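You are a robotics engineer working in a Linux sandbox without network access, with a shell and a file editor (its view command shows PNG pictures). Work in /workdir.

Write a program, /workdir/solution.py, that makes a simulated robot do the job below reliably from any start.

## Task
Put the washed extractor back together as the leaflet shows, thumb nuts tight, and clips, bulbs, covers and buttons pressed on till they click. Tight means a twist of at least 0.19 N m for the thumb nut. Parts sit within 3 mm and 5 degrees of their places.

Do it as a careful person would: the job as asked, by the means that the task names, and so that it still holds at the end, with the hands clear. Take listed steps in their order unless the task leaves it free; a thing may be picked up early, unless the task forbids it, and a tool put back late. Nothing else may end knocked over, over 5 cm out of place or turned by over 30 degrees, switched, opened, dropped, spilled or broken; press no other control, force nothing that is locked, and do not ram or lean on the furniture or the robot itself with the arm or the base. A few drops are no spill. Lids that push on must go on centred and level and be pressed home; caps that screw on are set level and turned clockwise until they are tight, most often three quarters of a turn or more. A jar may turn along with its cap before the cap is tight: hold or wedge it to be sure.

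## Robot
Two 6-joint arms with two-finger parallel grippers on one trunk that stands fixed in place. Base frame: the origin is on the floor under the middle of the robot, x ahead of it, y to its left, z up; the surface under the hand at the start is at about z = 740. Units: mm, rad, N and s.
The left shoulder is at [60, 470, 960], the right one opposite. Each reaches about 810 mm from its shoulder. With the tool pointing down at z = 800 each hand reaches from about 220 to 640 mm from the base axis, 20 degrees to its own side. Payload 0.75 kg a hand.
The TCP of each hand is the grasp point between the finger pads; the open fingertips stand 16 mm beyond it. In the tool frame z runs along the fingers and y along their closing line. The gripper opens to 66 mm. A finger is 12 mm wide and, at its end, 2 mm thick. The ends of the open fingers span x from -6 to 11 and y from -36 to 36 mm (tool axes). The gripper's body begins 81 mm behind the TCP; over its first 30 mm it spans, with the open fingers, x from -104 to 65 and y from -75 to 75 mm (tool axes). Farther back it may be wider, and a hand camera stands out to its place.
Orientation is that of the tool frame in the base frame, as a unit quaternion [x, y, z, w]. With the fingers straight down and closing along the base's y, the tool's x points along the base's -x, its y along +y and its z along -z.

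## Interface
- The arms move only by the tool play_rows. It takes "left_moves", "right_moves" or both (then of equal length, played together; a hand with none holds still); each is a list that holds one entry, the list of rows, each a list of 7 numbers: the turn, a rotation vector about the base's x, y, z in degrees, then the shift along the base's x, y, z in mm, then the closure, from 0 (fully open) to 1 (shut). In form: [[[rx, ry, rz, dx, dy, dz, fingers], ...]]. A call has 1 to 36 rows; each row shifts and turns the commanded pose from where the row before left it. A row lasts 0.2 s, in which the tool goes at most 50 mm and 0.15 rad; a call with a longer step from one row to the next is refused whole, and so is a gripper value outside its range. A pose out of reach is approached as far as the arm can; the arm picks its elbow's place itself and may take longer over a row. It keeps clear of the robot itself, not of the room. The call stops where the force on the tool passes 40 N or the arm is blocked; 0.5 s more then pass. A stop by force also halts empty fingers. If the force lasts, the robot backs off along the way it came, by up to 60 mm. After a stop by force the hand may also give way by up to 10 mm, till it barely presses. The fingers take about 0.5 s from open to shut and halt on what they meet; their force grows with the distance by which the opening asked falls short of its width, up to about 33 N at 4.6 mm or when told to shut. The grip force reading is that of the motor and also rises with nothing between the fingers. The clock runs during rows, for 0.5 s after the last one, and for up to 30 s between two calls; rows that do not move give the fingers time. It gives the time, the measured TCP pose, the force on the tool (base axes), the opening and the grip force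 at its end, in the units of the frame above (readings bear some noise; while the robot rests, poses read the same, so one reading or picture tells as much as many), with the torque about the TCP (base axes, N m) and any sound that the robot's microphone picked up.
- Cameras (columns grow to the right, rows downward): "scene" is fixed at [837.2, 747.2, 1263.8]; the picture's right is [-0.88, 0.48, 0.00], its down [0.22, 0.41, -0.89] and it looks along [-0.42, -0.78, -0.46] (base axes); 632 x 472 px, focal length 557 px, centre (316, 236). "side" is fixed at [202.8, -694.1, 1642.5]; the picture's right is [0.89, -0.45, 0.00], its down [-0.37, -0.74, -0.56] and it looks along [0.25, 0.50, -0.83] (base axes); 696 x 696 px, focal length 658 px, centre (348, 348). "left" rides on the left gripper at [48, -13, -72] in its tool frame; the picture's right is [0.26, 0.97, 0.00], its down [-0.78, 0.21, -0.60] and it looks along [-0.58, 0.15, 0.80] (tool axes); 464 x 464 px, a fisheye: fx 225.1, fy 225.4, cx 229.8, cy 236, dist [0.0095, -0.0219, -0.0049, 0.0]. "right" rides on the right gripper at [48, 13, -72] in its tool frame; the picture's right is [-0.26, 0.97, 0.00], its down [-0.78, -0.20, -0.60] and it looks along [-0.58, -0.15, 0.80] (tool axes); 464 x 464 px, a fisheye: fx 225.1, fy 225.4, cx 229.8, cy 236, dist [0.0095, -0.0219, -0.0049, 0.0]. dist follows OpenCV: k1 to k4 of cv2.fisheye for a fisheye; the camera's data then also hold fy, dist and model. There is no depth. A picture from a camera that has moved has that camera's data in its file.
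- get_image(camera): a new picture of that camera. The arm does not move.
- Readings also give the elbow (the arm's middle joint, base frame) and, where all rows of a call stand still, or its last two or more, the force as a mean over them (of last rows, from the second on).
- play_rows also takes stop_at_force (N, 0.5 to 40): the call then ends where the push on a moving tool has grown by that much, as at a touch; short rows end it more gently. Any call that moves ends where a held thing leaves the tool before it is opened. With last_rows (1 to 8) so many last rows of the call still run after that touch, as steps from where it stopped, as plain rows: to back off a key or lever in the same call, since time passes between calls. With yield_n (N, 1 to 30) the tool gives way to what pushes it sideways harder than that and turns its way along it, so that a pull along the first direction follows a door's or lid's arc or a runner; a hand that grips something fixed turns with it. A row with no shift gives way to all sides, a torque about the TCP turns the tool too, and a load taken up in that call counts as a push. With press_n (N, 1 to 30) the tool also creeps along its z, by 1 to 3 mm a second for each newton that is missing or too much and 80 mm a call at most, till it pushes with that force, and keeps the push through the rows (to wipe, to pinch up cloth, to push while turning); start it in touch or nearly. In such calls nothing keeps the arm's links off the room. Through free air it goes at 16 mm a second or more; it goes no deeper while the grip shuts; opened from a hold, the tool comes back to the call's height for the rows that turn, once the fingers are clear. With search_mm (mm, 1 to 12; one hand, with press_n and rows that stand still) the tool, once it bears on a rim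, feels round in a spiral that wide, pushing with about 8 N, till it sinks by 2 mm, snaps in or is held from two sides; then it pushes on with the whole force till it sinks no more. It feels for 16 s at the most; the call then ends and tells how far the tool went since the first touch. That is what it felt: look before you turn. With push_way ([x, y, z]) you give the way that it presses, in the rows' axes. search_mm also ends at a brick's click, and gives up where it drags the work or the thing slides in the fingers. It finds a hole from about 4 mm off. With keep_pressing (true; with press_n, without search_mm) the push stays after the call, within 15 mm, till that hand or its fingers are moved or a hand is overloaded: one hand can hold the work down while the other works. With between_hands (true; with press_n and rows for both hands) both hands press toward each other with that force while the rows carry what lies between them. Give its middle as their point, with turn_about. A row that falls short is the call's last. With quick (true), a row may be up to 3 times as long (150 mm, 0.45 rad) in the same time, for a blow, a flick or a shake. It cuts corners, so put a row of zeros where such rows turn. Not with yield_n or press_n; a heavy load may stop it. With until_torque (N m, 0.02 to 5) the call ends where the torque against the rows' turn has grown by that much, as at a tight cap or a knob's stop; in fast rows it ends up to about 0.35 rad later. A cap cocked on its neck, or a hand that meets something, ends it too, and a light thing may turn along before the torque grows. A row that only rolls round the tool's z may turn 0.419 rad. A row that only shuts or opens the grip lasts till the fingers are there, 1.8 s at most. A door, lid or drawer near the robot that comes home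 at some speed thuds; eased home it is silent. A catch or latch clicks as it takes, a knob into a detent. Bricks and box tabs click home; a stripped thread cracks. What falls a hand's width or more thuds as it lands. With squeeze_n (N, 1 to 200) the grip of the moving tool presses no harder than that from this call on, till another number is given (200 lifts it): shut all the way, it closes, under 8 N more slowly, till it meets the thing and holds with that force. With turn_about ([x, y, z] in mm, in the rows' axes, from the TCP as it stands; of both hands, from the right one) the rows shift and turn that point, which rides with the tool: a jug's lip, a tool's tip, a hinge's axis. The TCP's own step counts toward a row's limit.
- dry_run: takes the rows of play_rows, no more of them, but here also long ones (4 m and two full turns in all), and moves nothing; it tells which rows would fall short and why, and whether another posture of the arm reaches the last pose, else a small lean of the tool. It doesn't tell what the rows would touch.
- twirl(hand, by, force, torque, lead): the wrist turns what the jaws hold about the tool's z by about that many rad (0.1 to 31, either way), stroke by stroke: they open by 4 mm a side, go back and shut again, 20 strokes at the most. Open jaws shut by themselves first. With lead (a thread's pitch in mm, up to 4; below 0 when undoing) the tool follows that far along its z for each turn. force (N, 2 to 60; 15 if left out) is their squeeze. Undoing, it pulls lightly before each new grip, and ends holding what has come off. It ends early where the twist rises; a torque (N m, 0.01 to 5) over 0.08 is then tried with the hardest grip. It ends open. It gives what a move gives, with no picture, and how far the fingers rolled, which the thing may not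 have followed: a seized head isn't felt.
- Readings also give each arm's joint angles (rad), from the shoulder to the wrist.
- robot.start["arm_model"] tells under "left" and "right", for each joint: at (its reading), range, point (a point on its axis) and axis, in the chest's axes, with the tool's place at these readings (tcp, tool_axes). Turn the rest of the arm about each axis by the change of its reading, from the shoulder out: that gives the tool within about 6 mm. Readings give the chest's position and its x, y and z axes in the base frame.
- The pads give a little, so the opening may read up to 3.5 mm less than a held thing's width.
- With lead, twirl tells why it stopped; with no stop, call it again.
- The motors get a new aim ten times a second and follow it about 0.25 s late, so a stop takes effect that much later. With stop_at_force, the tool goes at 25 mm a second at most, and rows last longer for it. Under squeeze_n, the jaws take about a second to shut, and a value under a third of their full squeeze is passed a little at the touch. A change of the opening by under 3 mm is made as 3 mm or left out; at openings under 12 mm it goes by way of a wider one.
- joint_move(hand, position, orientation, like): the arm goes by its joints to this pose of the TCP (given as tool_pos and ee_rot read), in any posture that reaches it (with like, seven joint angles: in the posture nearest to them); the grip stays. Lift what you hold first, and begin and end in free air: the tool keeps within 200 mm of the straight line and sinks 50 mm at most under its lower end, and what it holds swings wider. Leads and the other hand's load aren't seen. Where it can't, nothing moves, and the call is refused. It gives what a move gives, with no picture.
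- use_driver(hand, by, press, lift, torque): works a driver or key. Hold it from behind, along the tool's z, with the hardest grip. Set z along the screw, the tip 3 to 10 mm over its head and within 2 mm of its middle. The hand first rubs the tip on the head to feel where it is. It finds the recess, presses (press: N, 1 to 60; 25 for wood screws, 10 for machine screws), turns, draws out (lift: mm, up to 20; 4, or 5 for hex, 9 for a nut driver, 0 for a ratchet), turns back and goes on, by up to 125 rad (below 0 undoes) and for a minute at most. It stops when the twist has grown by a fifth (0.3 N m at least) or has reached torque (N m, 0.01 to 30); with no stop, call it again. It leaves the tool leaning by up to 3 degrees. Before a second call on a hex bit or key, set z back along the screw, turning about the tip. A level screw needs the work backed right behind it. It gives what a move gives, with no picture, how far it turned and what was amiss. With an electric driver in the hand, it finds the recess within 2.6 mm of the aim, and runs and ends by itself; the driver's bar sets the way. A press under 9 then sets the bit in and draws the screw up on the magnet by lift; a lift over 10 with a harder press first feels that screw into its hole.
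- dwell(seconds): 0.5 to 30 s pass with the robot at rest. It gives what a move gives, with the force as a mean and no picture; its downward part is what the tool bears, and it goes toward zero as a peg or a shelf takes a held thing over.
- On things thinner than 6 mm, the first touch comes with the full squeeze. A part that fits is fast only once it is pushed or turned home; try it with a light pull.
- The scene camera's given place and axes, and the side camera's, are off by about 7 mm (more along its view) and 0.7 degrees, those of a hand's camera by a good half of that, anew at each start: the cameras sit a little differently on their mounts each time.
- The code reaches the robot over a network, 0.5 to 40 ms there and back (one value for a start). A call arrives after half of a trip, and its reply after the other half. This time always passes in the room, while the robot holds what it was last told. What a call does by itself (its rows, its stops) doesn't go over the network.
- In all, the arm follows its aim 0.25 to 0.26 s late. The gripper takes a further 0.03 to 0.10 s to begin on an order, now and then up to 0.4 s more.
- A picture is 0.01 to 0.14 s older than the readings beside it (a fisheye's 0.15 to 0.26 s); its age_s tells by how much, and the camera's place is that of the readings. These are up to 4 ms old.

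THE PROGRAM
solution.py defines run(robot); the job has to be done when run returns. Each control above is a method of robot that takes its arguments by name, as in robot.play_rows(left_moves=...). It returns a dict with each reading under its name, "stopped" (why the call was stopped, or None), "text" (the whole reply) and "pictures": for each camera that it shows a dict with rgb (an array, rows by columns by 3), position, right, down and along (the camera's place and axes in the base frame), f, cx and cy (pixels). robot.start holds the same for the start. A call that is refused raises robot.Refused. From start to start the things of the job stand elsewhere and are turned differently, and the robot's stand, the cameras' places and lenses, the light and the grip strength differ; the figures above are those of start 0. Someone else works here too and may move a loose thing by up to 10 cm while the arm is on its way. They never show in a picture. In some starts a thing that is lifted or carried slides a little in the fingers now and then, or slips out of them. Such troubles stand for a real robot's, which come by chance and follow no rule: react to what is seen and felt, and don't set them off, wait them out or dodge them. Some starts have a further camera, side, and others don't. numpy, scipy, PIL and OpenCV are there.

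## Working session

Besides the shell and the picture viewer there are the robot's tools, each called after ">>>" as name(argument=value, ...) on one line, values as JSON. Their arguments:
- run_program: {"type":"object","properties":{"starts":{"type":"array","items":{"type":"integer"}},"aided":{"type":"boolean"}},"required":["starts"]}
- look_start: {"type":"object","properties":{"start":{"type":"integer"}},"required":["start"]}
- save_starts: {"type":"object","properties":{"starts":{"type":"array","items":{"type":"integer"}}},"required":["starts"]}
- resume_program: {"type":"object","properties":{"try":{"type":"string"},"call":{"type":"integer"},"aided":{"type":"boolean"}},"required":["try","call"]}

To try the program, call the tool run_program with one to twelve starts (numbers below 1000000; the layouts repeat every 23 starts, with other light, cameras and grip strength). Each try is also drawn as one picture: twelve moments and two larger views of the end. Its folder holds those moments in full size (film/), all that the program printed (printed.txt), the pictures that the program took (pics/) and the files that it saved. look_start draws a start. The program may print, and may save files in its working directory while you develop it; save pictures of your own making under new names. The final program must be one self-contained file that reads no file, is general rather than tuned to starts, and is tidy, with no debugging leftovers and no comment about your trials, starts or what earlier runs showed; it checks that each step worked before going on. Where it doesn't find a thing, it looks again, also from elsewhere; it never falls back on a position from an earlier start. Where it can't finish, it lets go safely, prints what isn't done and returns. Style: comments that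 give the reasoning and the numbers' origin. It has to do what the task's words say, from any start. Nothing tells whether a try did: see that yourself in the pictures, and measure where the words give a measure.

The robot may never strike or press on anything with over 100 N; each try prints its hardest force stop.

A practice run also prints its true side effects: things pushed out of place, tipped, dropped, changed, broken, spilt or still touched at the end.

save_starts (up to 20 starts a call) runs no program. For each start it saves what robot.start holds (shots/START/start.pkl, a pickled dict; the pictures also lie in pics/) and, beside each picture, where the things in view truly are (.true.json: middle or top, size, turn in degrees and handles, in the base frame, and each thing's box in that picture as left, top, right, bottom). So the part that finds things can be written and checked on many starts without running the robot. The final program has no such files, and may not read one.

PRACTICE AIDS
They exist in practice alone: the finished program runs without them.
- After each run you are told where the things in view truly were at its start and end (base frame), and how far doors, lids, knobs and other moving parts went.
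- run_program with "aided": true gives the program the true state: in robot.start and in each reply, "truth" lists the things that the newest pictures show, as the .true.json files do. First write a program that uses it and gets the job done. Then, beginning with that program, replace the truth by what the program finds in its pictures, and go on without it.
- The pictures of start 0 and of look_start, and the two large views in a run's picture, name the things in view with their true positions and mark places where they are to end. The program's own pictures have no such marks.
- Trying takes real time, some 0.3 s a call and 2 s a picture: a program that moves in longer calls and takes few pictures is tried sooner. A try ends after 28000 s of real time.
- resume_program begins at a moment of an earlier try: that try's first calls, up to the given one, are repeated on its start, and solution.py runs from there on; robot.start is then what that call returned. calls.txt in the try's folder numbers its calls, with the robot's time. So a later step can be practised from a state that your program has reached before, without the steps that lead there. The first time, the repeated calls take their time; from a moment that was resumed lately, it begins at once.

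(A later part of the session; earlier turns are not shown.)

```bash
cd /workdir && cat src/72_planner.py; cat dev/ev_find.py; cat dev/ds.py
```

```text
# ----------------------------------------------------------------------------------------------
# Planning: which arm takes a part, with which grip, and where it is set down on the way
# ----------------------------------------------------------------------------------------------

class Scene:
    """All that is known to stand on the table. Fitted parts have their poses in the body's frame."""

    def __init__(self, body, leaflet, ground, loose):
        self.body, self.leaflet, self.ground = body, leaflet, ground
        self.loose, self.fitted = loose, []

    def parts(self, skip=None):
        return ([(p.kind, p.pose) for p in self.loose if p is not skip]
                + [(p.kind, self.body @ p.pose) for p in self.fitted if p is not skip])

    def missing(self):
        counts = {kind: count - sum(k is kind for k, _ in self.parts()) for kind, count in COUNTS.items()}
        return {kind: count for kind, count in counts.items() if count > 0}

    def covers(self, skip=None):
        """What can hide the body from a camera."""
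        return [(kind.solids, T) for kind, T in self.parts(skip)]

    def things(self, skip=None):
        """What can hide a part from a camera."""
        return [(BODY, self.body), (LEAFLET, self.leaflet)] + self.covers(skip)

    def floor(self, P):
        """The height of the flat surface under each point; NaN where none is known."""
        own = apply(inverse(self.body), P * [1, 1, 0]) * [1, 1, 0]
        off = BODY[0].beside(own)
        return np.where(off > 2, self.ground.floor_at(P), np.where((off < -2) & (distance(OPENINGS, own) > 1), self.body[2, 3], np.nan))

    def flat_spots(self):
        """Places on the table, the trays and the body, there also right over the wells."""
        P = np.vstack([apply(self.body, np.c_[WELLS, (0, 0)]), level_grid((250, -600), (740, 600), 0, 10).reshape(-1, 3)])
        P[:, 2] = np.where(BODY[0].beside(apply(inverse(self.body), P)) < 0, self.body[2, 3], self.ground.floor_at(P))
        return P[np.isfinite(P[:, 2])]

    def bears(self, kind, spot, yaw):
        """Whether the part would stand firm there; a large one may bridge an opening of the body."""
        if kind.radius < 40:
            reach = 0.6 * kind.radius + 8 + 14 * (kind is BULB)  # a bulb may topple
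            return bool(np.all(self.floor(spot + spread_out(reach, reach / 3, *np.eye(3)[:2])) == spot[2]))
        rim = 0.94 * kind.rims[kind.rims[:, 2] == 0, :3] @ rot_z(yaw).T
        rim = rim[self.floor(spot + rim) == spot[2]]
        return len(rim) > 0 and (rim @ circle(0, 0, 0, 1)[:, :3].T).max(0).min() > 15

    def obstacles(self, skip=None, more=()):
        return Obstacles([(BODY, HOLES, self.body), (FITTINGS, [], self.body), (LEAFLET, [], self.leaflet), (ROBOT_BASE, [], pose())]
                         + [([TRAY], [TRAY_HOLLOW], T) for T in self.ground.trays] + [(STAND, [], pose(p=spot)) for spot in self.ground.stands]
                         + [(kind.solids, HOLLOWS.get(kind, []), T) for kind, T in (*self.parts(skip), *more)])


class Move:
    """One arm picks a part up and brings it to a goal: its seat, or a resting place on the way."""

    def __init__(self, arm, pick, place, goal, seat=None):
        self.arm, self.pick, self.place, self.goal, self.seat = arm, pick, place, goal, seat
        self.cost = pick.cost + place.cost


def match(arm, picks, places, goal):
    """The cheapest move with the same hold at both ends, or None."""
    best, bounds = None, {key: picks.bound[key] + places.bound[key] for key in picks.bound if key in places.bound}
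    for key in sorted(bounds, key=bounds.get):
        if bounds[key] < cost_of(best) and picks.best(key) and places.best(key):
            best = cheapest([best, Move(arm, picks.best(key), places.best(key), goal)])
    return best


@functools.cache
def footprint(kind):
    """Points all over a standing part's foot, close enough that no stud fits between them."""
    P = spread_out(kind.radius, 5, *np.eye(3)[:2])
    return np.vstack([P[np.min([solid.beside(P) for solid in kind.solids], 0) < 0], kind.rims[::2, :3]])


class Planner:
    """The moves that bring one part to one seat. Fitting it is finer work than picking it up, so
    the hand's posture counts double there. A lying part is stood up first."""
    DETOUR = 60  # what it costs to set a part down on the way

    def __init__(self, scene, arms, part, seat):
        self.scene, self.arms, self.part, self.kind, self.seat = scene, arms, part, part.kind, seat
        self.goal = scene.body @ seat.at(seat.depth)
        self.picks = {arm: Options(arm, self.kind, part.pose, scene.obstacles(), picking=True) for arm in arms}
        self.places = self.options_at(self.goal, lifts=seat.lifts, weight=2)
        self.direct = None if is_lying(part.pose) else self.match(self.picks, self.places, self.goal)
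        if self.direct:
            self.direct.seat = seat
        self.estimate = min(cost_of(self.direct), easiest(self.picks) + easiest(self.places) + self.DETOUR + 40)
        if is_lying(part.pose):  # it had better stay with the arm that is to fit it
            self.estimate = min(self.estimate, *(cost_of(self.picks[arm].easiest()) + cost_of(self.places[arm].easiest()) for arm in arms))

    def options_at(self, T, **how):
        obstacles = self.scene.obstacles(self.part, [(self.kind, T)])
        return {arm: Options(arm, self.kind, T, obstacles, **how) for arm in self.arms}

    def match(self, picks, places, goal):
        return cheapest(match(arm, picks[arm], places[arm], goal) for arm in self.arms)

    def move(self):
        """The first move, or None."""
        return self.direct if cost_of(self.direct) <= self.estimate else cheapest([self.direct, self.relayed()])

    def resting_places(self, upright, avoid):
        """Poses in which the part can wait, the likeliest to serve first."""
        kind, scene, out = self.kind, self.scene, []
        givers, takers = ([arm for arm in self.arms if cost_of(options[arm].easiest()) < easiest(options) + 60] for options in (self.picks, self.places))
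        if not takers or not givers:
            return
        spots, obstacles = scene.flat_spots(), scene.obstacles(self.part)
        if avoid or is_lying(self.part.pose):
            spots = spots[(spots[:, 2] < TABLE + 10) & (distance(BODY, apply(inverse(scene.body), spots)) > 30)]
        for solids, T in avoid:
            spots = spots[distance(solids, apply(inverse(T), spots)) > kind.radius + 30]
        far = sum(np.min([np.maximum(np.hypot(*(spots - arm.kin.shoulder)[:, :2].T), 540) for arm in arms], 0) ** 3
                  for arms in ((givers, takers) if upright else (givers,)))
        far = far + 2e4 * np.hypot(*(spots - self.goal[:3, 3])[:, :2].T) + 3e6 * np.maximum(scene.ground.front + 50 - spots[:, 0], 0)
        turns = range(0, 180, 15) if kind.period else (0,) if upright else range(0, 360, 45)
        for spot in spots[np.argsort(far)[:2500]]:
            if any(norm(spot - taken) < (22 if upright and kind is not BULB else 45) for taken in out):
                continue
            for yaw in np.array(turns) * DEG + yaw_of(scene.body):
                T = pose(rot_z(yaw), spot) if upright else lying(kind, spot, yaw, spot[2])
                P = apply(T, footprint(kind))
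                P[:, 2] = np.maximum(P[:, 2], spot[2] + 6)
                if scene.bears(kind, spot, yaw) and obstacles.room(P, 5.5) >= 0:
                    out.append(spot)
                    yield T

    def onward(self, T, there, anywhere):
        """What the rest of the way costs from a resting place, given the grips there."""
        if is_lying(T):
            upright = pose(p=apply(T, (self.kind.radius, 0, self.kind.height / 2)))
            return cost_of(self.match(there, self.options_at(upright), upright)) + 2 * self.DETOUR
        anywhere = anywhere or easiest(there) < easiest(self.picks) - 40
        further = easiest(there) + easiest(self.places) + 3 * self.DETOUR if anywhere else np.inf
        return min(cost_of(self.match(there, self.places, self.goal)), further)

    def relayed(self, avoid=()):
        """The move to the best resting place, which keeps clear of some things to avoid; or None.
        One more move has to bring the part home, unless it is stood up, put out of the way or
        brought within easier reach."""
        best, lies = None, is_lying(self.part.pose)
        can_stand = not lies or any(picks.best(key) for picks in self.picks.values() for key in STEEP if key in picks.bound)
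        for upright in [True] * can_stand + [False] * lies:
            served = 0
            for T in itertools.islice(self.resting_places(upright, avoid), 200):
                there = self.options_at(T)
                onward = self.onward(T, there, lies or avoid)
                first = onward < np.inf and self.match(self.picks, there, T)
                if first:
                    first.cost += onward + self.DETOUR
                    best, served = cheapest([best, first]), served + 1
                    if served > 15:
                        break
        return best


def share_out(scene, arms, seats):
    """The ways to share like parts out among their seats, each a list of plans; the cheapest first."""
    parts = [part for part in scene.loose if part.kind is seats[0].kind]
    plans, count = {(part, seat): Planner(scene, arms, part, seat) for part in parts for seat in seats}, min(len(parts), len(seats))
    shares = [sorted((plans[pair] for pair in zip(some, order)), key=lambda plan: plan.estimate)
              for some in itertools.permutations(parts, count) for order in itertools.combinations(seats, count)]
    return sorted(shares, key=lambda share: (any(plan.seat is plan.part.misfit for plan in share), sum(min(plan.estimate, 999) for plan in share)))


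def choose(scene, arms, seats):
    """The part and the move to go on with, or None."""
    def toll(share):
        first, second = share
        trial = copy.copy(scene)
        trial.loose, trial.fitted = [p for p in scene.loose if p is not first.part], scene.fitted + [first.seat.filled()]
        return min(cost_of(first.move), 999) + min(cost_of(Planner(trial, arms, second.part, second.seat).move), 999)

    shares = share_out(scene, arms, seats)
    if seats[0].kind.radius > 40 and len(shares[0]) > 1:  # places to set a filter down are few, and the other one's well is among them
        shares.sort(key=toll)
    return next(((plan.part, plan.move) for share in shares for plan in share if plan.move), None)


def put_aside(scene, arms, part, avoid):
    """The move that takes a part away from some things, or None."""
    seat = min((seat for seats in STEPS for seat in seats if seat.kind is part.kind), key=lambda seat: norm(apply(scene.body, (*seat.place, 0)) - part.middle))
    return Planner(scene, arms, part, seat).relayed(avoid)


def make_room(scene, arms, seats, limit):
    """A small part and the move that puts it aside, if without such parts in the way these seats
    could be filled for less than the limit; or None."""
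    trial = copy.copy(scene)
    trial.loose = [p for p in scene.loose if p.kind is seats[0].kind or p.kind.radius > 25]
    chosen = choose(trial, arms, seats)
    if chosen:
        part, move = chosen
        needed = np.vstack([apply(move.goal, footprint(part.kind))] + [apply(g.tool, hand_cloud(g.opening)[0]) for g in (move.pick, move.place)])
        blockers = [p for p in scene.loose if p not in trial.loose and distance(p.kind.solids, apply(inverse(p.pose), needed)).min() < 10]
        for blocker in blockers if move.cost + Planner.DETOUR * len(blockers) < limit else ():
            aside = put_aside(scene, arms, blocker, [([Cylinder(70, -99, 99)], T) for T in (part.pose, move.goal, move.pick.tool @ pose(p=-100 * UP))])
            if aside:
                return blocker, aside
    return None


def grip_in_place(scene, arms, kind, seat, shift=None):
    """The easiest grip on a part in its seat, as a move that goes nowhere; or None. If the body is
    to be slid by it, it has to serve all along the way."""
    moves, T = [], scene.body @ seat.at(seat.depth)
    for arm in arms:
        options = Options(arm, kind, T, scene.obstacles(None, [(kind, T)]))
        for grip in (grip for some in options.by_key.values() for grip in some if shift is not None):
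            way = shift / norm(shift)
            lever = abs(np.cross(T[:3, 3] - arm.kin.shoulder, way)[2])  # the waist stalls at 20 N on about 500 mm
            sideways = norm(np.cross(grip.tool[:3, 1], way))  # friction alone then holds the knob
            grip.cost = max(grip.cost, *strain(arm, np.array(lane(grip.tool, shift)))) + 1.5 * max(0, lever - 450) + 50 * sideways ** 2
        options.rank()
        grip = options.easiest()
        moves += [Move(arm, grip, grip, T, seat)] if cost_of(grip) < np.inf else []
    return cheapest(moves)


def lane(T, shift):
    """The poses of a thing as it is slid along."""
    return [shifted(T, share * shift) for share in np.linspace(0, 1, int(norm(shift) / 15) + 2)[1:]]


def in_lane(parts, body, shift):
    """The parts that the body would run into, or come so near that the hand couldn't get at them."""
    def hindered(part):
        now, *later = (distance(BODY, apply(inverse(T) @ part.pose, part.kind.rims[:, :3])).min() for T in (body, *lane(body, shift)))
        return min(later) < 12 or later[-1] < min(45, now - 15)

    return list(filter(hindered, parts))


def way_to_pull(scene, arms, steps):
    """How far and which way to pull the body toward the robot, so that far seats come nearer and
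    the hand gets at what lies behind it; None if the steps to come gain little by that."""
    plans = [plan for seats in steps if seats for plan in share_out(scene, arms, seats)[0]]
    hard = [plan for plan in plans if max(easiest(plan.picks), easiest(plan.places)) > 115]  # at the very end of the reach, or hemmed in

    def burden(trial):
        """A nut counts double: it has to be turned down as well."""
        return sum(min((Planner(trial, arms, plan.part, plan.seat) if plan.part in trial.loose else plan).estimate, 500) * (1 + (plan.kind is NUT)) for plan in hard)

    def leeway(T):
        return min((TRAY.beside(apply(inverse(tray) @ T, TOP_EDGES[:, :3])).min() for tray in scene.ground.trays), default=99)

    best, found = burden(scene) - 25, None
    for length, heading in itertools.product(range(30, 106, 15), np.arange(150, 211, 7.5) * DEG):
        shift = (length + 10) * toward(heading)  # the pull may end short
        poses, trial = lane(scene.body, shift), copy.copy(scene)
        blockers = in_lane(scene.loose, scene.body, shift)
        trial.body, trial.loose = shifted(scene.body, length * toward(heading)), [p for p in scene.loose if p not in blockers]
        cost = 0.4 * length + 10 * len(blockers) + 2 * max(0, 20 - min(map(leeway, poses)))
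        off_table = apply(poses[-1], BODY[0].rim(0)[:, :3])[:, 0].min() < max(225, scene.ground.front - 40)
        if cost < best and not off_table and min(map(leeway, poses)) > min(3, leeway(scene.body) - 2):
            cost += burden(trial)
            if cost < best:
                best, found = cost, shift
    return found


class Sweep:
    """The headings (degrees) between which an arm can turn a nut with one tilt of the hand."""
    OPENING = 36
    PLUMB = 1.08  # at this tilt the wrist stands over the nut, so that the last joint alone turns

    def __init__(self, arm, tilt, headings, cost):
        self.arm, self.tilt, self.high, self.low = arm, tilt, headings[-1], headings[0]
        self.cost = cost + 3000 / (self.high - self.low)  # short strokes are many strokes


def sweeps(arm, tilt, ends, obstacles):
    """Every stretch of headings over which the hand can hold a nut at both ends of its way."""
    bearing, (points, wanted), run = arm.kin.bearing(ends[0][:3, 3]) / DEG, hand_cloud(Sweep.OPENING), []
    for heading in bearing + np.arange(-120, 121, 7.5):
        tools = np.array([pose(rot_z(heading * DEG), T[:3, 3]) @ grasp(NUT, 0, tilt) for T in ends])
        costs = strain(arm, tools)
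        if max(costs) == np.inf or obstacles.room(apply(tools[-1], points), 0.7 * wanted) < 0:
            run = []
            continue
        run.append((heading, max(costs)))
        for first in range(len(run) - 4):
            yield Sweep(arm, tilt, [h for h, _ in run[first:]], max(cost for _, cost in run[first:]))


def best_sweep(scene, arms, nut, seat):
    ends, obstacles = [scene.body @ seat.at(z) for z in (seat.rest, seat.depth)], scene.obstacles(nut)
    return cheapest(sweep for arm in arms for tilt in (Sweep.PLUMB, *TILTS) if tilt > 0 for sweep in sweeps(arm, tilt, ends, obstacles))

import sys; sys.path.insert(0,'/workdir/dev')
from ds import *
rows=collections.defaultdict(list); bad=[]
for d in items('find',kinds=sys.argv[1:] or None):
    k,p=d['kind'],d['picture']; mid=(0,0,k.height/2)
    things=[(BODY,d['body']),(LEAFLET,d['leaflet'])]+[(a.solids,T) for a,T in d['parts']]
    t=true_part(d,apply(d['before'],mid),d['body'],14)
    if not t or (t['tilt']>3 and k is not BULB) or not p.sees(np.array([t['at']]),things)[0] or norm(p.pose[:3,3]-t['at'])>230: continue
    t0=time.time(); s=fit_resting(p,k,d['before'],things,12,(-10,-5,0,5,10) if k is not BULB else (-20,-10,0,10,20,160,170,180,190,200)); t0=time.time()-t0
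    def err(T):
        e=apply(T,mid)-t['at']; y=wrap(yaw_of(T)-t['yaw']*DEG,np.pi)/DEG if k.period else 0
        return np.r_[rot_z(-heading_of(p.tool))@e,y]
    sh,c=k.evidence(p,k.edges(p,things,k is not GUARD),s.pose,np.zeros((1,3)))
    r=np.r_[err(s.pose),s.fit.support,sh[0]/max(c[0],1),k.likeness(p,s.pose,things),s.in_view,s.fit.swell,t0]; rows[k.name].append(r)
    if s.fit.support<.66 or norm(r[:2])>8 or abs(r[3])>2.5: bad.append((d,s,r))
np.set_printoptions(precision=2)
for k,v in rows.items():
    v=np.array(v); print(k[:9],len(v),'err',np.median(v[:,:4],0),v[:,:4].std(0),'p5 sup,ev,like,view',np.percentile(v[:,4:8],5,0),'swell',v[:,8].mean().round(2),v[:,8].std().round(2),'t',v[:,9].mean().round(2))
print(len(bad))
bad=bad[::max(1,len(bad)//15)][:15]
if bad: mont([overlay(d['picture'],[(d['kind'],s.pose)],crop=int(40+4*d['kind'].radius),scale=2 if d['kind'].radius>30 else 4,text=d['id']+' %.1f %.1f y%.0f s%.2f'%(*r[:2],r[3],r[4])) for d,s,r in bad],'/workdir/v/m1.png',5,380)
"""the extracted looks with their truth"""
import sys; sys.path.insert(0,'/workdir/dev')
from harness import *
import collections
NAME={'impeller':'fan impeller','guard':'fan guard','clip':'filter clip','bulb':'plug-in bulb'}
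def items(tag,pat='014',kinds=None):
    for f in sorted(glob.glob(f'/workdir/data/{pat}*/*.pkl'),key=lambda f:(f.split('/')[-2],int(os.path.basename(f)[:-4]))):
        key=f+'.tag'
        if f not in INDEX: d=U(open(f,'rb')).load(); INDEX[f]=(d['tag'],d.get('kind') and d['kind'].name)
        t,k=INDEX[f]
        if t!=tag or (kinds and k not in kinds): continue
        d=U(open(f,'rb')).load(); d['id']=f.split('start')[1][:-4]; yield d
    pickle.dump(INDEX,open('/workdir/data/index','wb'))
INDEX=pickle.load(open('/workdir/data/index','rb')) if os.path.exists('/workdir/data/index') else {}
def true_body(d):
    b=[t for t in d['truth'] if 'extractor' in t['name']]
    return pose(rot_z(b[0]['yaw']*DEG),[*b[0]['centre'][:2],792.3]) if b else None
def true_part(d,near,B=None,within=25):
    """the truth entry nearest to a base-frame point; its centre is carried into the frame in which the body is at B"""
    c=[t for t in d['truth'] if t['name']==NAME.get(d['kind'].name,d['kind'].name)]
    M=B@inverse(true_body(d)) if B is not None else np.eye(4)
    c=[(norm(apply(M,t['centre'])-near),i) for i,t in enumerate(c) for _ in [0]] and sorted(((norm(apply(M,t['centre'])-near),t) for t in c),key=lambda x:x[0])
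    if not c or c[0][0]>within: return None
    return dict(c[0][1],at=apply(M,c[0][1]['centre']))
def overlay(pic,parts,crop=None,scale=2,text=''):
    im=cv2.resize(pic.raw[...,::-1],None,fx=scale,fy=scale,interpolation=cv2.INTER_CUBIC)
    for (k,T),col in zip(parts,[(0,0,255),(0,255,0),(255,0,0)]*9):
        for E,t in k.edges(pic)(T):
            if len(E):
                for u in pic.pixels(apply(T,E[:,:3])): cv2.circle(im,tuple(((u+.5)*scale-.5).round().astype(int)),1,col,-1)
    if crop:
        k,T=parts[0]; u=(pic.pixels(apply(T,[(0,0,k.height/2)]))[0]*scale).astype(int); h=crop*scale//2
        im=np.pad(im,((h,h),(h,h),(0,0)))[max(u[1],0):u[1]+2*h,max(u[0],0):u[0]+2*h].copy()
    cv2.putText(im,text,(5,20),0,.6,(0,0,255),2); return im
sys.path.insert(0,'/workdir/tools'); from mont import mont
```

```bash
cd /workdir && ls runs | tail -15; cat tools/ev.sh; cat dev/rec.py 2>/dev/null | head -60; sed -n 1,140p dev/harness.py
```

```text
028_start176
028_start179
028_start182
029_start184
029_start185
029_start186
029_start192
029_start193
029_start194
029_start196
029_start200
029_start201
029_start203
029_start204
029_start206
#!/bin/bash
# ev.sh RUN from to : compact notes between call numbers
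awk -v a=$2 -v b=$3 '$1+0>=a && $1+0<=b && $1 ~ /^[0-9]+$/' /workdir/runs/$1/notes.txt | grep -v -e checkpoint | sed 's/stopped in row \([0-9]*\) ([a-z]* hand): it sank.*/sank/; s/ force=.*//; s/-0\.0\b/0/g; s/\.0\b//g; s/  */ /g; s/ thumb / /; s/ filter//' | cut -d' ' -f1,3- | awk '{ if ($3=="lower") {printf "%s", (l? "":$1" lower") substr($0,index($0,"at=")+3); l=1} else {if(l) print ""; l=0; print substr($0,1,200)} }'
import pickle,time,numpy as np
class Rec:
    """logging proxy: replies (without pixels) go to log.pkl, one pickle per call"""
    def __init__(s,robot,echo=False):
        s.r=robot; s.start=robot.start; s.Refused=robot.Refused; s.f=open('log.pkl','wb'); s.n=0; s.echo=echo; s.truth=robot.start.get('truth'); s.t=0; s.tag=''
        pickle.dump(('start',{},robot.start,''),s.f)
    def __getattr__(s,name):
        def call(**kw):
            r=getattr(s.r,name)(**kw); s.n+=1; s.t=r.get('time_s',s.t)
            if r.get('truth'): s.truth=r['truth']
            pickle.dump((name,kw,{k:v for k,v in r.items() if k!="text" or name!="get_image"},s.tag),s.f); s.f.flush()
            if name!='get_image':
                ex=[l for l in r['text'].split('\n') if not l.startswith(('time_s','left_','right_','chest','left joints','right joints'))]
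                if ex and s.echo: print(f'   [{s.n} {name} t={s.t}]',' | '.join(ex))
            return r
        return call
def load(d):
    f=open(f'/workdir/runs/{d}/log.pkl','rb'); o=[]
    while True:
        try: o.append(pickle.load(f))
        except EOFError: return o
class Replay:
    """gives the logged replies in order, whatever is asked"""
    def __init__(s,run):
        s.L=load(run); s.start=s.L[0][2]; s.i=0; s.Refused=RuntimeError; s.tag=''
    def __getattr__(s,name):
        def call(**kw):
            s.i+=1
            while s.L[s.i][0]!=name: s.i+=1
            return s.L[s.i][2]
        return call
    def things(s):
        out={}
        for n,kw,r,t in s.L[:s.i+1]:
            for t in r.get('truth') or []: out[(t['name'],tuple(t['centre']))]=t
        return list(out.values())
"""dev only: notes, overlays, checkpoints"""
import os; os.environ['OPENBLAS_NUM_THREADS']='1'
import sys,pickle,glob,time,traceback,itertools; sys.path.insert(0,'/workdir/dev')
import main
from main import *
from rec import Rec
cv2.setNumThreads(1); np.set_printoptions(precision=1,suppress=True,linewidth=220)
S=dict(robot=None,f=None,n=0,base=0)
def fmt(v):
    if isinstance(v,np.ndarray):
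        if v.shape==(6,): v=v/[1,1,1,DEG,DEG,DEG]
        return '['+' '.join(f'{x:.1f}' for x in v.ravel())+']'
    return f'{v:.2f}' if isinstance(v,(float,np.floating)) else str(v)
def log(*a):
    if not S['f']: S['f']=open('notes.txt','w')
    r=S['robot']; print(f"{r.n+S['base']} t{r.t:.0f}",*a,file=S['f'],flush=True)
def note(arm,picture,tag,part=None,body_pose=None,**kw):
    if 'truth' in kw:
        T=kw.pop('truth'); r=S['robot']
        if r.truth is not None:
            if picture is None: r.get_image(camera=arm.name)
            c=[t for t in r.truth if norm(np.array(t['centre'][:2])-T[:2,3])<14 and (not part or part[0].name.split()[-1] in t['name']) and (part or 'nut' in t['name'])]
            kw['true']=' '.join(f"{t['centre']} y{t.get('yaw')} t{t.get('tilt')}".replace('.0','').replace(', ',',') for t in c)
    log(arm.name[0] if arm else '-',tag,part[0].name if part else '',' '.join(f'{k}={fmt(v)}' for k,v in kw.items()))
    if picture is not None:
        im=cv2.resize(picture.raw[...,::-1],None,fx=2,fy=2,interpolation=cv2.INTER_CUBIC)
        def dots(P,col):
            if len(P):
                for u in picture.pixels(P[:,:3]): cv2.circle(im,tuple(((u+.5)*2-.5).round().astype(int)),1,col,-1)
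        if part and part[1] is not None:
            for E,t in part[0].edges(picture)(part[1]): dots(apply(part[1],E[:,:3]),(0,0,255))
        if body_pose is not None:
            P=apply(body_pose,TOP_EDGES[:,:3]); dots(P[picture.sees(P)],(0,200,0))
        os.makedirs('o',exist_ok=True); cv2.imwrite(f"o/{S['robot'].n+S['base']:04d}_{tag}.jpg",im)
main.note=note; main.print=lambda *a:None
class Rec2(Rec):
    def __getattr__(s,name):
        call=Rec.__getattr__(s,name)
        def c(**kw):
            r=call(**kw)
            if name!='get_image':
                ex=[l for l in r['text'].split('\n') if l.strip() and not l.startswith(('time_s','left_','right_','chest','left joints','right joints','stops so far'))]
                if ex: log('   >',' | '.join(ex).replace('; the commanded pose is now the measured one','').replace(' tool went since the first touch','')[:300])
            return r
        return c
def wrap_robot(robot):
    S['robot']=Rec2(robot); return S['robot']
KINDS={k.name:k for k in COUNTS}
class P(pickle.Pickler):
    def persistent_id(s,o):
        if isinstance(o,Kind): return ('kind',o.name)
        if isinstance(o,Rec): return ('robot',)
        if isinstance(o,Seat): return ('seat',[x for st in STEPS for x in st].index(o))
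class U(pickle.Unpickler):
    def persistent_load(s,i): return KINDS[i[1]] if i[0]=='kind' else S['robot'] if i[0]=='robot' else [x for st in STEPS for x in st][i[1]]
def save(job,tag):
    n=S['robot'].n+S['base']; os.makedirs('ck',exist_ok=True)
    with open(f'ck/{n}.pkl','wb') as f: P(f).dump(job)
    log('== checkpoint',tag)
def restore(run,n):
    S['base']=n; return U(open(f'/workdir/runs/{run}/ck/{n}.pkl','rb')).load()
def full(robot,job=None):
    """the whole job, going on after a step that fails"""
    if job is None:
        robot=wrap_robot(robot); job=Job(robot); job.look_round(); sc=job.scene
        log('survey',len(sc.loose),sc.body[:2,3].round(),[(p.kind.name,p.pose[:2,3].round().tolist(),round(float(p.merit),2)) for p in sc.loose if p.merit<.6],[k.name for k in sc.missing()])
    sc=job.scene; bad=[]
    for seats in job.to_do:
        if not seats: continue
        save(job,seats[0].kind.name)
        try: job.fill(seats)
        except Exception as e:
            log('FAILED',e if isinstance(e,GiveUp) else traceback.format_exc()); bad.append(str(e)[:60])
            for a in job.arms:
                if a.closure==1: a.open(min(66,a.width+12)); a.line(raised(a.pose,35))
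            for s in seats:
                P=[p for p in sc.loose if p.kind is s.kind]
                if P: sc.loose.remove(min(P,key=lambda p:norm(p.pose[:3,3]-(sc.body@s.at(0))[:3,3])))
                sc.fitted.append(Sighting(s.kind,s.at(s.depth),1))
            seats.clear()
    save(job,'end')
    try: job.tidy_up()
    except Exception as e: log('FAILED',traceback.format_exc()); bad.append('back')
    job.stand_clear(job.arms); log('END',bad); print('END',bad)
```

```bash
cd /workdir && bash tools/ev.sh 029_start186 755 960 | cut -c1-210 | grep -v -E "^ *[0-9]+ +[0-9.]+ +(left|right)? *(body|lower|eased|rose|free|stroke)" | head -70
```

```text
757 l rest off=[-1.9 -1.3 -1 -0.5 -0.2 -0.1] lean=[0.1 -0.2 0]
760 l eased F=[-0.8 1.1 -0.3]
762 l rose off=[-0.8 1.6 -4.3]
762 r MOVE nut at=[351.1 17.9 740] tilts=[-35 -35] cost=166.16 to=seat
766 r find nut merit=1.00 moved=[-1 -0.6 -0.5 0.1 0 0]
769 r find nut merit=0.98 moved=[0.2 -0.1 0.9 0 0 0]
773 r grip off=[1.4 -0.2 -0.7 -0.2 0.1 -0.5] missed=1.00 width=23.40 want=24.60
774 > stopped in row 3 (right hand): the held thing left the tool
774 - SETBACK why=the nut slipped out
779 - search found=[]
786 - fallen nut worth=1.32 merit=0.93 at=[344.3 -1.3 751.7] lean=89.99
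786 r MOVE nut at=[348.8 4.7 751.7] tilts=[0 0] cost=347.93 to=[377.5 -100.2 752.4]
789 r find nut merit=0.90 moved=[-0.3 -0.2 -0.1 0 0 0]
792 r find nut merit=0.89 moved=[-0.9 -0.4 -0.1 -0.1 0 0]
794 r grip off=[0.2 -0.2 1.7 0.2 -0.1 -0.2] missed=1.33 width=23.40 want=24.80
798 r sight nut held=0.85 slid=[1 -0.1 -0.7 0 -0.2 0.2] w=23.40
801 r rest off=[-1.1 1.2 -0.3 0.1 -0.6 0.1] lean=[0 0.2 -0.2]
802 r eased F=[0.6 0.7 3.3]
804 r rose off=[-3.2 -2.8 -5.5]
804 r MOVE nut at=[378.7 -99 752.4] tilts=[0 0] cost=348.54 to=[377.5 -100.2 752.4]
807 r find nut merit=0.62 moved=[0.5 -4 18.6 -179.1 -4.6 0]
807 - SETBACK why=the nut has moved
807 r MOVE nut at=[360.2 -94.6 751.9] tilts=[0 0] cost=352.76 to=[377.5 -100.2 752.4]
810 r find nut merit=0.60 moved=[0.4 0.2 0 -0.5 0 0]
813 r find nut merit=0.63 moved=[0.6 -0.2 -0.7 -0.1 -0.1 0]
817 r grip off=[0.6 -0.9 -1.4 -0.7 -0.4 0.2] missed=0.97 width=23.80 want=24.80
821 r sight nut held=0.52 slid=[0.4 -0.2 0.2 0 0.6 -0.1] w=23.80
824 r rest off=[-0.8 1 1.6 -0.2 0.1 0.1] lean=[0 -0.6 0.1]
826 r eased F=[1.7 3.3 1.1]
828 r rose off=[0.5 0.3 -0.1]
828 r MOVE nut at=[378.3 -99.1 752.4] tilts=[0 0] cost=348.54 to=[377.5 -100.2 752.4]
831 r find nut merit=0.10 moved=[0 16.5 19.5 171.2 0.7 0]
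831 - SETBACK why=the nut isn't where it was
834 - search found=[]
840 - fallen nut worth=1.40 merit=0.93 at=[366.7 -123.2 751.6] lean=90.09
840 r MOVE nut at=[359.2 -123.1 751.6] tilts=[0 0] cost=358.33 to=[377.5 -150.2 752.4]
843 r find nut merit=0.59 moved=[0.4 -0.5 18.5 138.9 114.1 0]
843 - SETBACK why=the nut has moved
843 r MOVE nut at=[377.6 -123.9 751.2] tilts=[0 0] cost=359.91 to=[377.5 -100.2 752.4]
846 r find nut merit=0.63 moved=[-0.3 0.4 -0.1 0.2 1.1 0]
849 r find nut merit=0.61 moved=[0.6 0 -0.3 -0.1 -0.8 0]
851 r grip off=[-0.7 -0.5 0.2 0 -0.3 0.5] missed=0.47 width=23.40 want=24.80
855 r sight nut held=0.51 slid=[-0.1 -0.2 0.1 0 0.5 0.4] w=23.40
858 r rest off=[-0.2 -0.4 1.9 -0.1 0.3 0.1] lean=[0 -0.5 -0.4]
859 r eased F=[-1.4 -1.8 2]
861 r rose off=[-1.8 -1.8 -5.9]
861 r MOVE nut at=[377.7 -100.5 752.4] tilts=[0 0] cost=357.64 to=[377.5 -100.2 752.4]
864 r find nut merit=0.62 moved=[0.5 1.1 1.2 -1.1 0 0]
867 r find nut merit=0.59 moved=[0.6 -0.3 -0.9 1.2 0 0]
870 r grip off=[-0.7 0.4 0.2 -0.2 -0.4 0.1] missed=0.30 width=23.80 want=24.80
874 r sight nut held=0.53 slid=[-0.2 -0.1 0.2 0 0.5 0.1] w=23.80
877 r rest off=[-0.2 0.6 1.6 -0.1 0.3 -0.2] lean=[0 -0.5 -0.1]
878 r eased F=[-0.7 -1.9 1.4]
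880 r rose off=[0.2 -0.8 -5.7]
880 r MOVE nut at=[377.7 -99.5 752.4] tilts=[0 0] cost=357.65 to=[377.5 -100.2 752.4]
883 r find nut merit=0.16 moved=[-0.1 11.4 0.6 -2.3 0 0]
883 - SETBACK why=the nut isn't where it was
886 - search nut found=[('thumb nut', [369, -119, 740], 0.41)]
892 - fallen nut worth=0.81 merit=0.15 at=[288.3 -26.3 747.6] lean=0.01
898 - fallen nut worth=1.33 merit=0.96 at=[364.5 -118.1 751.7] lean=90.08
898 r MOVE nut at=[357 -118.1 751.7] tilts=[15 15] cost=411.45 to=[377.5 -150.2 752.4]
901 r find nut merit=0.69 moved=[0.3 -0.3 19 -155.9 89.3 0]
901 - SETBACK why=the nut has moved
901 r MOVE nut at=[376 -118.4 751.4] tilts=[-42 48] cost=371.15 to=[490 -310 744]
904 r find nut merit=0.42 moved=[-1 -1.1 0.2 0.3 -0.5 0]
907 r find nut merit=0.48 moved=[0.2 -0.3 -0.1 0 0 0]
910 r grip off=[-0.9 0.1 1 0 0.3 -0.3] missed=1.57 width=23.20 want=24.80
914 r sight nut held=0.46 slid=[1.2 -0.3 0.1 0 -0.3 0] w=23.20
917 r rest off=[1.9 -0.5 0.8 0.4 -0.9 -0.3] lean=[0 0.2 0]
918 r eased F=[-1.8 -0.8 0.7]
```

```bash
cd /workdir && cat src/40_arm.py | sed -n 1,254p; sed -n 1,60p src/20_picture.py; ls data | head -40
```

```text
# ----------------------------------------------------------------------------------------------
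# One arm: readings, pictures and motion
# ----------------------------------------------------------------------------------------------

FULL_OPENING = 66.0
PAD = np.array([4.0, 0.0, 12.0])  # the point of the tool that is brought onto a part's axis
SQUEEZE = 30  # N, a little under the gripper's full force
STIFFNESS = 1000 * np.array([90, 240, 310, 55, 140, 100])  # of the joints in N mm a radian, from how a pushing tool gives way
# A finger in the tool frame, y counted outward from its pad: two convex pieces, and three edges
# of its outline with the background on their left. Measured in the hand cameras' pictures.
BLADE = np.array([(-0.8, 0, 16), (9, 0, 16), (9, 2, 16), (-0.8, 2, 16), (-21, 6, -40), (18, 23, -30), (18, 5, -30),
                  (-29, 10, -64), (14, 28, -52)])
KNUCKLE = np.array([(x, y, z) for y in (6, 28) for x, z in ((20, -37), (25, -43), (27, -49), (15, -78), (-27, -75))])
FINGER_EDGES = np.vstack([line((-15.1, 4.0, -23.2), (-0.8, 0, 16), 2.5), line((-0.8, 0, 16), (9, 0, 16), 1),
                          line((9, 2, 16), (14.5, 14.3, -11.6), 2.5)])


def both_fingers(points, opening):
    one = points + [0, opening / 2, 0]
    return one, one * [1, -1, 1]


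class Arm:
    def __init__(self, robot, name):
        self.robot, self.name, self.side = robot, name, 1 if name == "left" else -1
        start = robot.start
        self.kin = Kinematics(start["arm_model"][name], np.array(start["chest position"]).round())
        self.offsets = np.zeros(6)  # true joint angles less the read ones
        self.slack = np.zeros(6)  # where in its dead band each joint's command stands
        self.load = np.zeros(6)  # how much farther it stands, to make the tool push
        self.closure, self.sounds = 0.0, ""
        self.failed = []  # tool poses at which something went wrong
        self.cast = np.ones(3, np.float32)
        heading = self.side * 5 * DEG  # parked high over its own side, out of the other arm's way
        self.parking = pose(tool_axes(heading, 0), self.kin.shoulder + 330 * toward(heading) + 30 * UP)
        self.read(start)
        self.given_mount = inverse(self.kin.forward(self.q)) @ Picture(start["pictures"][name]).given
        self.mount = self.given_mount.copy()  # the camera's true pose in the tool frame

    def read(self, reply):
        name = self.name
        self.q = self.kin.solve(pose(Rotation.from_quat(reply[name + "_ee_rot"]).as_matrix(), reply[name + "_tool_pos"]))
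        self.width = reply[name + "_width"]
        self.force = np.array(reply[name + "_wrist_force"])
        self.reply = reply
        for heard in re.findall("heard:.*", reply["text"]):  # a push fit snaps as it takes and pops as it comes loose
            self.sounds += "".join(re.findall("snap|pop", heard))

    @property
    def pose(self):
        return self.kin.forward(self.q + self.offsets)

    @property
    def dropped(self):
        return "left the tool" in (self.reply["stopped"] or "")

    @property
    def fell_short(self):
        """A row that is out of reach ends its call."""
        return "out of reach" in self.reply["text"]

    # ---- pictures

    def look(self):
        self.read(self.robot.dwell(seconds=0.6))  # a picture is up to 0.26 s old, and the arm creeps on after a move
        return self.develop(Picture(self.robot.get_image(camera=self.name)["pictures"][self.name]))

    def develop(self, picture, margin=2):
        """Give a picture its true pose and strike out the fingers, with a margin in pixels."""
        if not hasattr(picture, "q"):
            picture.q, picture.width = self.kin.solve(picture.given @ inverse(self.given_mount)), self.width
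        picture.tool = self.kin.forward(picture.q + self.offsets)
        picture.pose, picture.cast = picture.tool @ self.mount, self.cast
        covered = np.zeros_like(picture.disc)
        covered[415:] = 1  # the gripper's rail
        for piece in (*both_fingers(BLADE, picture.width), *both_fingers(KNUCKLE, picture.width)):
            P = apply(inverse(self.mount), piece)
            P = P[cv2.convexHull((P[:, :2] / np.maximum(P[:, 2:], 1)).astype(np.float32), returnPoints=False)[:, 0]]
            border = np.linspace(P, np.roll(P, -1, 0), 6, endpoint=False, axis=1).reshape(-1, 3)
            cv2.fillPoly(covered, [np.round(picture.project(border)).astype(np.int32)], 1)
        picture.free = picture.disc & (1 - cv2.dilate(covered, np.ones((2 * margin + 1,) * 2, np.uint8)))
        picture.black = np.median(picture.raw[:415][(picture.disc & covered)[:415] > 0])  # the fingers tell the exposure
        return picture

    def fit_fingers(self, pictures):
        """Where the open fingers stand before the camera. In the mean of many pictures they alone
        stay sharp. The mount is off by some millimetres, but hardly turned."""
        view, mean = copy.copy(pictures[0]), np.mean([p.pale() for p in pictures], 0)
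        view.pose, view.free = self.given_mount, view.disc
        one = FINGER_EDGES + [0, view.width / 2, 0, 0, 0, 0]
        edges = [(np.vstack([one, one * [1, -1, 1, -1, 1, -1]]), mean)]
        fits = [Fit(view, pose(p=shift), lambda T: edges, (14, 10, 7, 5, 3, 2, 2), pose(), [5] * 3 + [0.2 * DEG] * 3)
                for shift in np.vstack([np.zeros(3), 5 * np.eye(3), -5 * np.eye(3)])]
        return max(fits, key=lambda fit: fit.support)

    # ---- motion

    def play(self, rows, **options):
        self.read(self.robot.play_rows(**{self.name + "_moves": [rows]}, **options))
        return self.reply

    def still(self, count):
        return [[0, 0, 0, 0, 0, 0, self.closure]] * count

    def rows(self, A, B):
        shift, turn = B[:3, 3] - A[:3, 3], to_rotvec(B[:3, :3] @ A[:3, :3].T)
        n = int(max(norm(shift) / 49, norm(turn) / 0.148)) + 1  # a row may go 50 mm and 0.15 rad
        return [[*(turn / DEG / n).tolist(), *(shift / n).tolist(), self.closure]] * n

    def dead_band(self):
        """Half the angle by which a joint's command can move before friction lets the joint
        follow: the least that quick reversals show, as making up for more sets the arm hunting.
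        The shoulder's grows with its load; the elbow's fades as the arm stretches."""
        wrist = self.kin.wrist(self.pose)
        shoulder, elbow = 0.55 + 0.2 * (norm(wrist[:2]) - 450) / 150, np.interp(norm(wrist), (490, 590), (0.25, 0))
        return np.array([0.13, shoulder, elbow, 0.05, 0.05, 0.15]) * DEG

    def command(self, q):
        """The pose to ask for so that the joints come to read q: the arm's weight bends the
        shoulder, the elbow and the wrist by so many degrees."""
        T, axes, _ = self.kin.links(q)
        reach, lever = norm(self.kin.wrist(T)[:2]), axes[4] @ np.cross(UP, T[:3, 2])
        return self.kin.forward(q - np.array([0, 1.13 + 0.41 * (reach - 450) / 150, 0.55, 0, 0.5 * lever, 0]) * DEG)

    def bend(self, q, force):
        """How far beyond the joints their commands stand when the tool pushes with a force."""
        return self.kin.jacobian(q, apply(self.kin.forward(q), PAD))[:3].T @ force / STIFFNESS

    def drive(self, goals, rest=1, forces=None, **options):
        """Take the arm through true joint angles, pushing with a force at each if any is given;
        tells whether it got through. Each joint's command runs ahead of the joint by its dead
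        band, so that the joint turns round when the path does; that of a joint which is to stay
        goes to the middle of the band, where small errors don't move it."""
        band, start, q, slack, rows = self.dead_band(), self.q, self.q + self.load, self.slack, []
        if forces is not None:
            goals = [goal + self.bend(goal, force) for goal, force in zip(goals, forces)]
        command = self.command(q + slack)
        for goal in np.array(goals) - self.offsets:
            slack = np.where(np.abs(goal - q) > 0.05 * DEG, np.sign(goal - q) * np.maximum(band, slack * np.sign(goal - q)), 0.6 * slack)
            q, target = goal, self.command(goal + slack)
            rows += self.rows(command, target)
            command = target
        rows += self.still(rest)
        for first in range(0, len(rows), 36):
            if self.play(rows[first:first + 36], **options)["stopped"] or (self.fell_short and first + 36 < len(rows)):
                self.slack = self.load = np.zeros(6)  # after a stop the command is the measured pose
                return False
        self.load = (q - self.q) * (forces is not None)
        stuck = (np.abs(self.q - start) < 0.12 * DEG) & (forces is None)
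        self.slack = np.where(stuck, np.clip(slack + q - self.q, -2 * band - 0.2 * DEG, 2 * band + 0.2 * DEG), np.clip(slack, -band, band))
        return True

    def follow(self, path, **options):
        return self.drive([self.kin.solve(T) for T in path], **options)

    def line(self, T, step=25.0, **options):
        return self.follow(self.kin.straight(self.pose, T, step), **options)

    def swing(self, T, **options):
        return self.follow(self.kin.swing(self.pose, T), **options)

    def steer(self, T, point, **options):
        """A short move that brings a point of the tool to where it would be at T. The waist and
        the shoulder stick most, so the wrist takes up small errors by leaning a little."""
        now = self.pose
        rise = (apply(T, point) - apply(now, point))[2]
        base = raised(now, rise) if abs(rise) > 1.5 else now
        error = np.r_[apply(T, point) - apply(base, point), to_rotvec(T[:3, :3] @ base[:3, :3].T)]
        if norm(error[:3]) > 4 or norm(error[3:]) > 2 * DEG:
            return self.line(T, 12, **options)
        q = self.kin.solve(base)
        weights = 1 / np.array([0.25, 0.25, 0.7, 1.2 * DEG, 1.2 * DEG, 0.5 * DEG])
        ease = np.array([0.15, 0.3 if abs(rise) > 3 else 0.1, 0.5, 2, 2, 1]) * DEG
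        A = weights[:, None] * self.kin.jacobian(q, apply(base, point)) * ease
        step = ease * np.linalg.solve(A.T @ A + np.eye(6), A.T @ (weights * error))
        return self.drive(np.linspace(self.q + self.offsets, q + step, int(abs(rise) / 10) + 2)[1:], **options)

    def settle(self, T, point, within=1.0, tries=4):
        """Correct by the readings until the point is within so many mm sideways, twice that in height."""
        for _ in range(tries):
            near = norm((apply(T, point) - apply(self.pose, point)) * [1, 1, 0.5]) < within and norm(gap(self.pose, T)[3:]) < 1.5 * DEG
            if near or not self.steer(T, point):
                break

    def press(self, force):
        """Push straight down with so many N. Merely aiming lower would also push sideways, as hard
        as downward when the hand leans."""
        self.drive([self.q + self.offsets] * 8, 3, np.linspace(0, -force * UP, 9)[1:])

    def relax(self):
        """Stop pushing, or the hand would drop or swing aside when it opens. The force reading is
        that of the motors, so it tells where the command stands. A tenth is left each time, as
        10 N of pull would undo a click."""
        for _ in range(3):
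            self.play(self.rows(self.command(self.q + self.bend(self.q, -0.9 * self.force)), self.command(self.q)) + self.still(1))
            if norm(self.force) < 4:
                break
        self.slack = self.load = np.zeros(6)

    def feel(self, span):
        """Push down lightly, feeling round for a hole within so many mm."""
        self.play(self.still(5), press_n=8, push_way=[0, 0, -1], search_mm=span)
        self.relax()

    def preset(self, opening):
        """The opening for the moves to come."""
        self.closure = float(np.clip(1 - opening / FULL_OPENING, 0, 1))

    def open(self, opening, rest=3):
        self.preset(opening)
        self.play(self.still(rest))

    def shut(self, squeeze=SQUEEZE):
        self.preset(0)
        self.play(self.still(4), squeeze_n=squeeze)

    def within_reach(self, T, spare=24):
        """T, drawn toward the shoulder as far as needed."""
        while self.kin.reach_left(T) < spare:
            T = shifted(T, -4 * toward(self.kin.bearing(T[:3, 3])))
        return T

    @property
    def parked(self):
        return norm(gap(self.pose, self.parking)[:3]) < 40

    def park(self):
        if not self.parked:
            self.swing(self.parking)


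def calibrate(arms, views, fingers, body):
    """Joint offsets, camera mounts and the body's pose that explain the views, each an arm, a
    picture and the body's pose in the camera. The spreads are what the readings are off by."""
    noise = np.array([0.6] * 3 + [0.15 * DEG] * 3)
    spread = np.array([1, 1, 1, 2.5, 2.5, 2.5]) * DEG
    units = np.array([1, 1, 1, DEG, DEG, DEG])

    def adopt(x):
        for arm, own in zip(arms, x[4:].reshape(2, 12)):
            arm.offsets = own[:6] * spread
            arm.mount = inverse(fingers[arm].pose @ small(own[6:] * units)) @ arm.given_mount
        return pose(rot_z(yaw_of(body) + x[3] * DEG), [*(body[:2, 3] + x[:2]), TABLE + BODY_HEIGHT + x[2]])

    def misfit(x):
        back = inverse(adopt(x))
        out = [gap(inverse(M), back @ arm.kin.forward(p.q + arm.offsets) @ arm.mount) / noise for arm, p, M in views]
        for arm, own in zip(arms, x[4:].reshape(2, 12)):
            out += [own[:6], (own[6:] * units) @ np.linalg.cholesky(fingers[arm].information)]
        return np.concatenate(out + [x[:4] / [50, 50, 3, 10]])

    return adopt(least_squares(misfit, np.zeros(28), loss="soft_l1", f_scale=2).x)


# ----------------------------------------------------------------------------------------------
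# Shapes. A solid is an upright cylinder or box; an edge sample is a point and a tangent, with the
# top face on the tangent's left.
# ----------------------------------------------------------------------------------------------

def line(a, b, step=4.0):
    a, b = np.array(a, float), np.array(b, float)
    count = max(2, int(norm(b - a) / step))
    share = (np.arange(count)[:, None] + 1) / (count + 1)
    return np.hstack([a + share * (b - a), np.tile((b - a) / norm(b - a), (count, 1))])


def circle(x, y, z, r, step=3.0):
    a = np.linspace(0, 2 * np.pi, max(16, int(2 * np.pi * r / step)), endpoint=False)
    return np.stack([x + r * np.cos(a), y + r * np.sin(a), z + 0 * a, -np.sin(a), np.cos(a), 0 * a], 1)


def rectangle(x, y, z, half_x, half_y, step=4.0):
    corners = [(x + i * half_x, y + j * half_y, z) for i, j in ((-1, -1), (1, -1), (1, 1), (-1, 1))]
    return np.vstack([line(corners[i - 1], corners[i], step) for i in range(4)])


def hole(edges):
    return edges * [1, 1, 1, -1, -1, -1]


class Cylinder:
    def __init__(self, radius, low, high, x=0.0, y=0.0):
        self.radius, self.low, self.high, self.middle = radius, low, high, np.array([x, y])

    def rim(self, z):
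        return circle(*self.middle, z, self.radius, max(2.0, self.radius / 10))

    def uprights(self, eye):
        """Where the side's outline stands as seen from the eye."""
        d = eye[:2] - self.middle
        half = np.arccos(min(self.radius / (norm(d) + 1e-9), 1))
        return [self.middle + self.radius * rot_z(np.arctan2(d[1], d[0]) + s * half)[:2, 0] for s in (-1, 1)]

    def beside(self, P):
        return np.hypot(*(P[:, :2] - self.middle).T) - self.radius

    def crossing(self, P, D):
        """The stretch of each ray P + t D that lies within the outline."""
        p, d = P[:, :2] - self.middle, D[:, :2]
        a, b = (d * d).sum(1) + 1e-12, (p * d).sum(1)
        root = np.sqrt(np.maximum(b * b - a * ((p * p).sum(1) - self.radius ** 2), 0))
        return (-b - root) / a, (-b + root) / a


class Box:
    def __init__(self, half_x, half_y, low, high, x=0.0, y=0.0, corner=0.0):
        self.half, self.low, self.high, self.middle = np.array([half_x, half_y]), low, high, np.array([x, y])
        self.corner = corner  # the radius of its upright edges

    def rim(self, z):
        edges = rectangle(*self.middle, z, *self.half)
        return edges[self.beside(edges) < 0.2]

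    def uprights(self, eye):
014_start12
014_start13
014_start14
014_start15
014_start16
014_start17
014_start18
014_start19
014_start20
014_start21
014_start22
014_start31
det_charcoal.pkl
det_grease.pkl
det_guard.pkl
det_lamp.pkl
guards.pkl
held.pkl
index
safety_021.py
scenes
```

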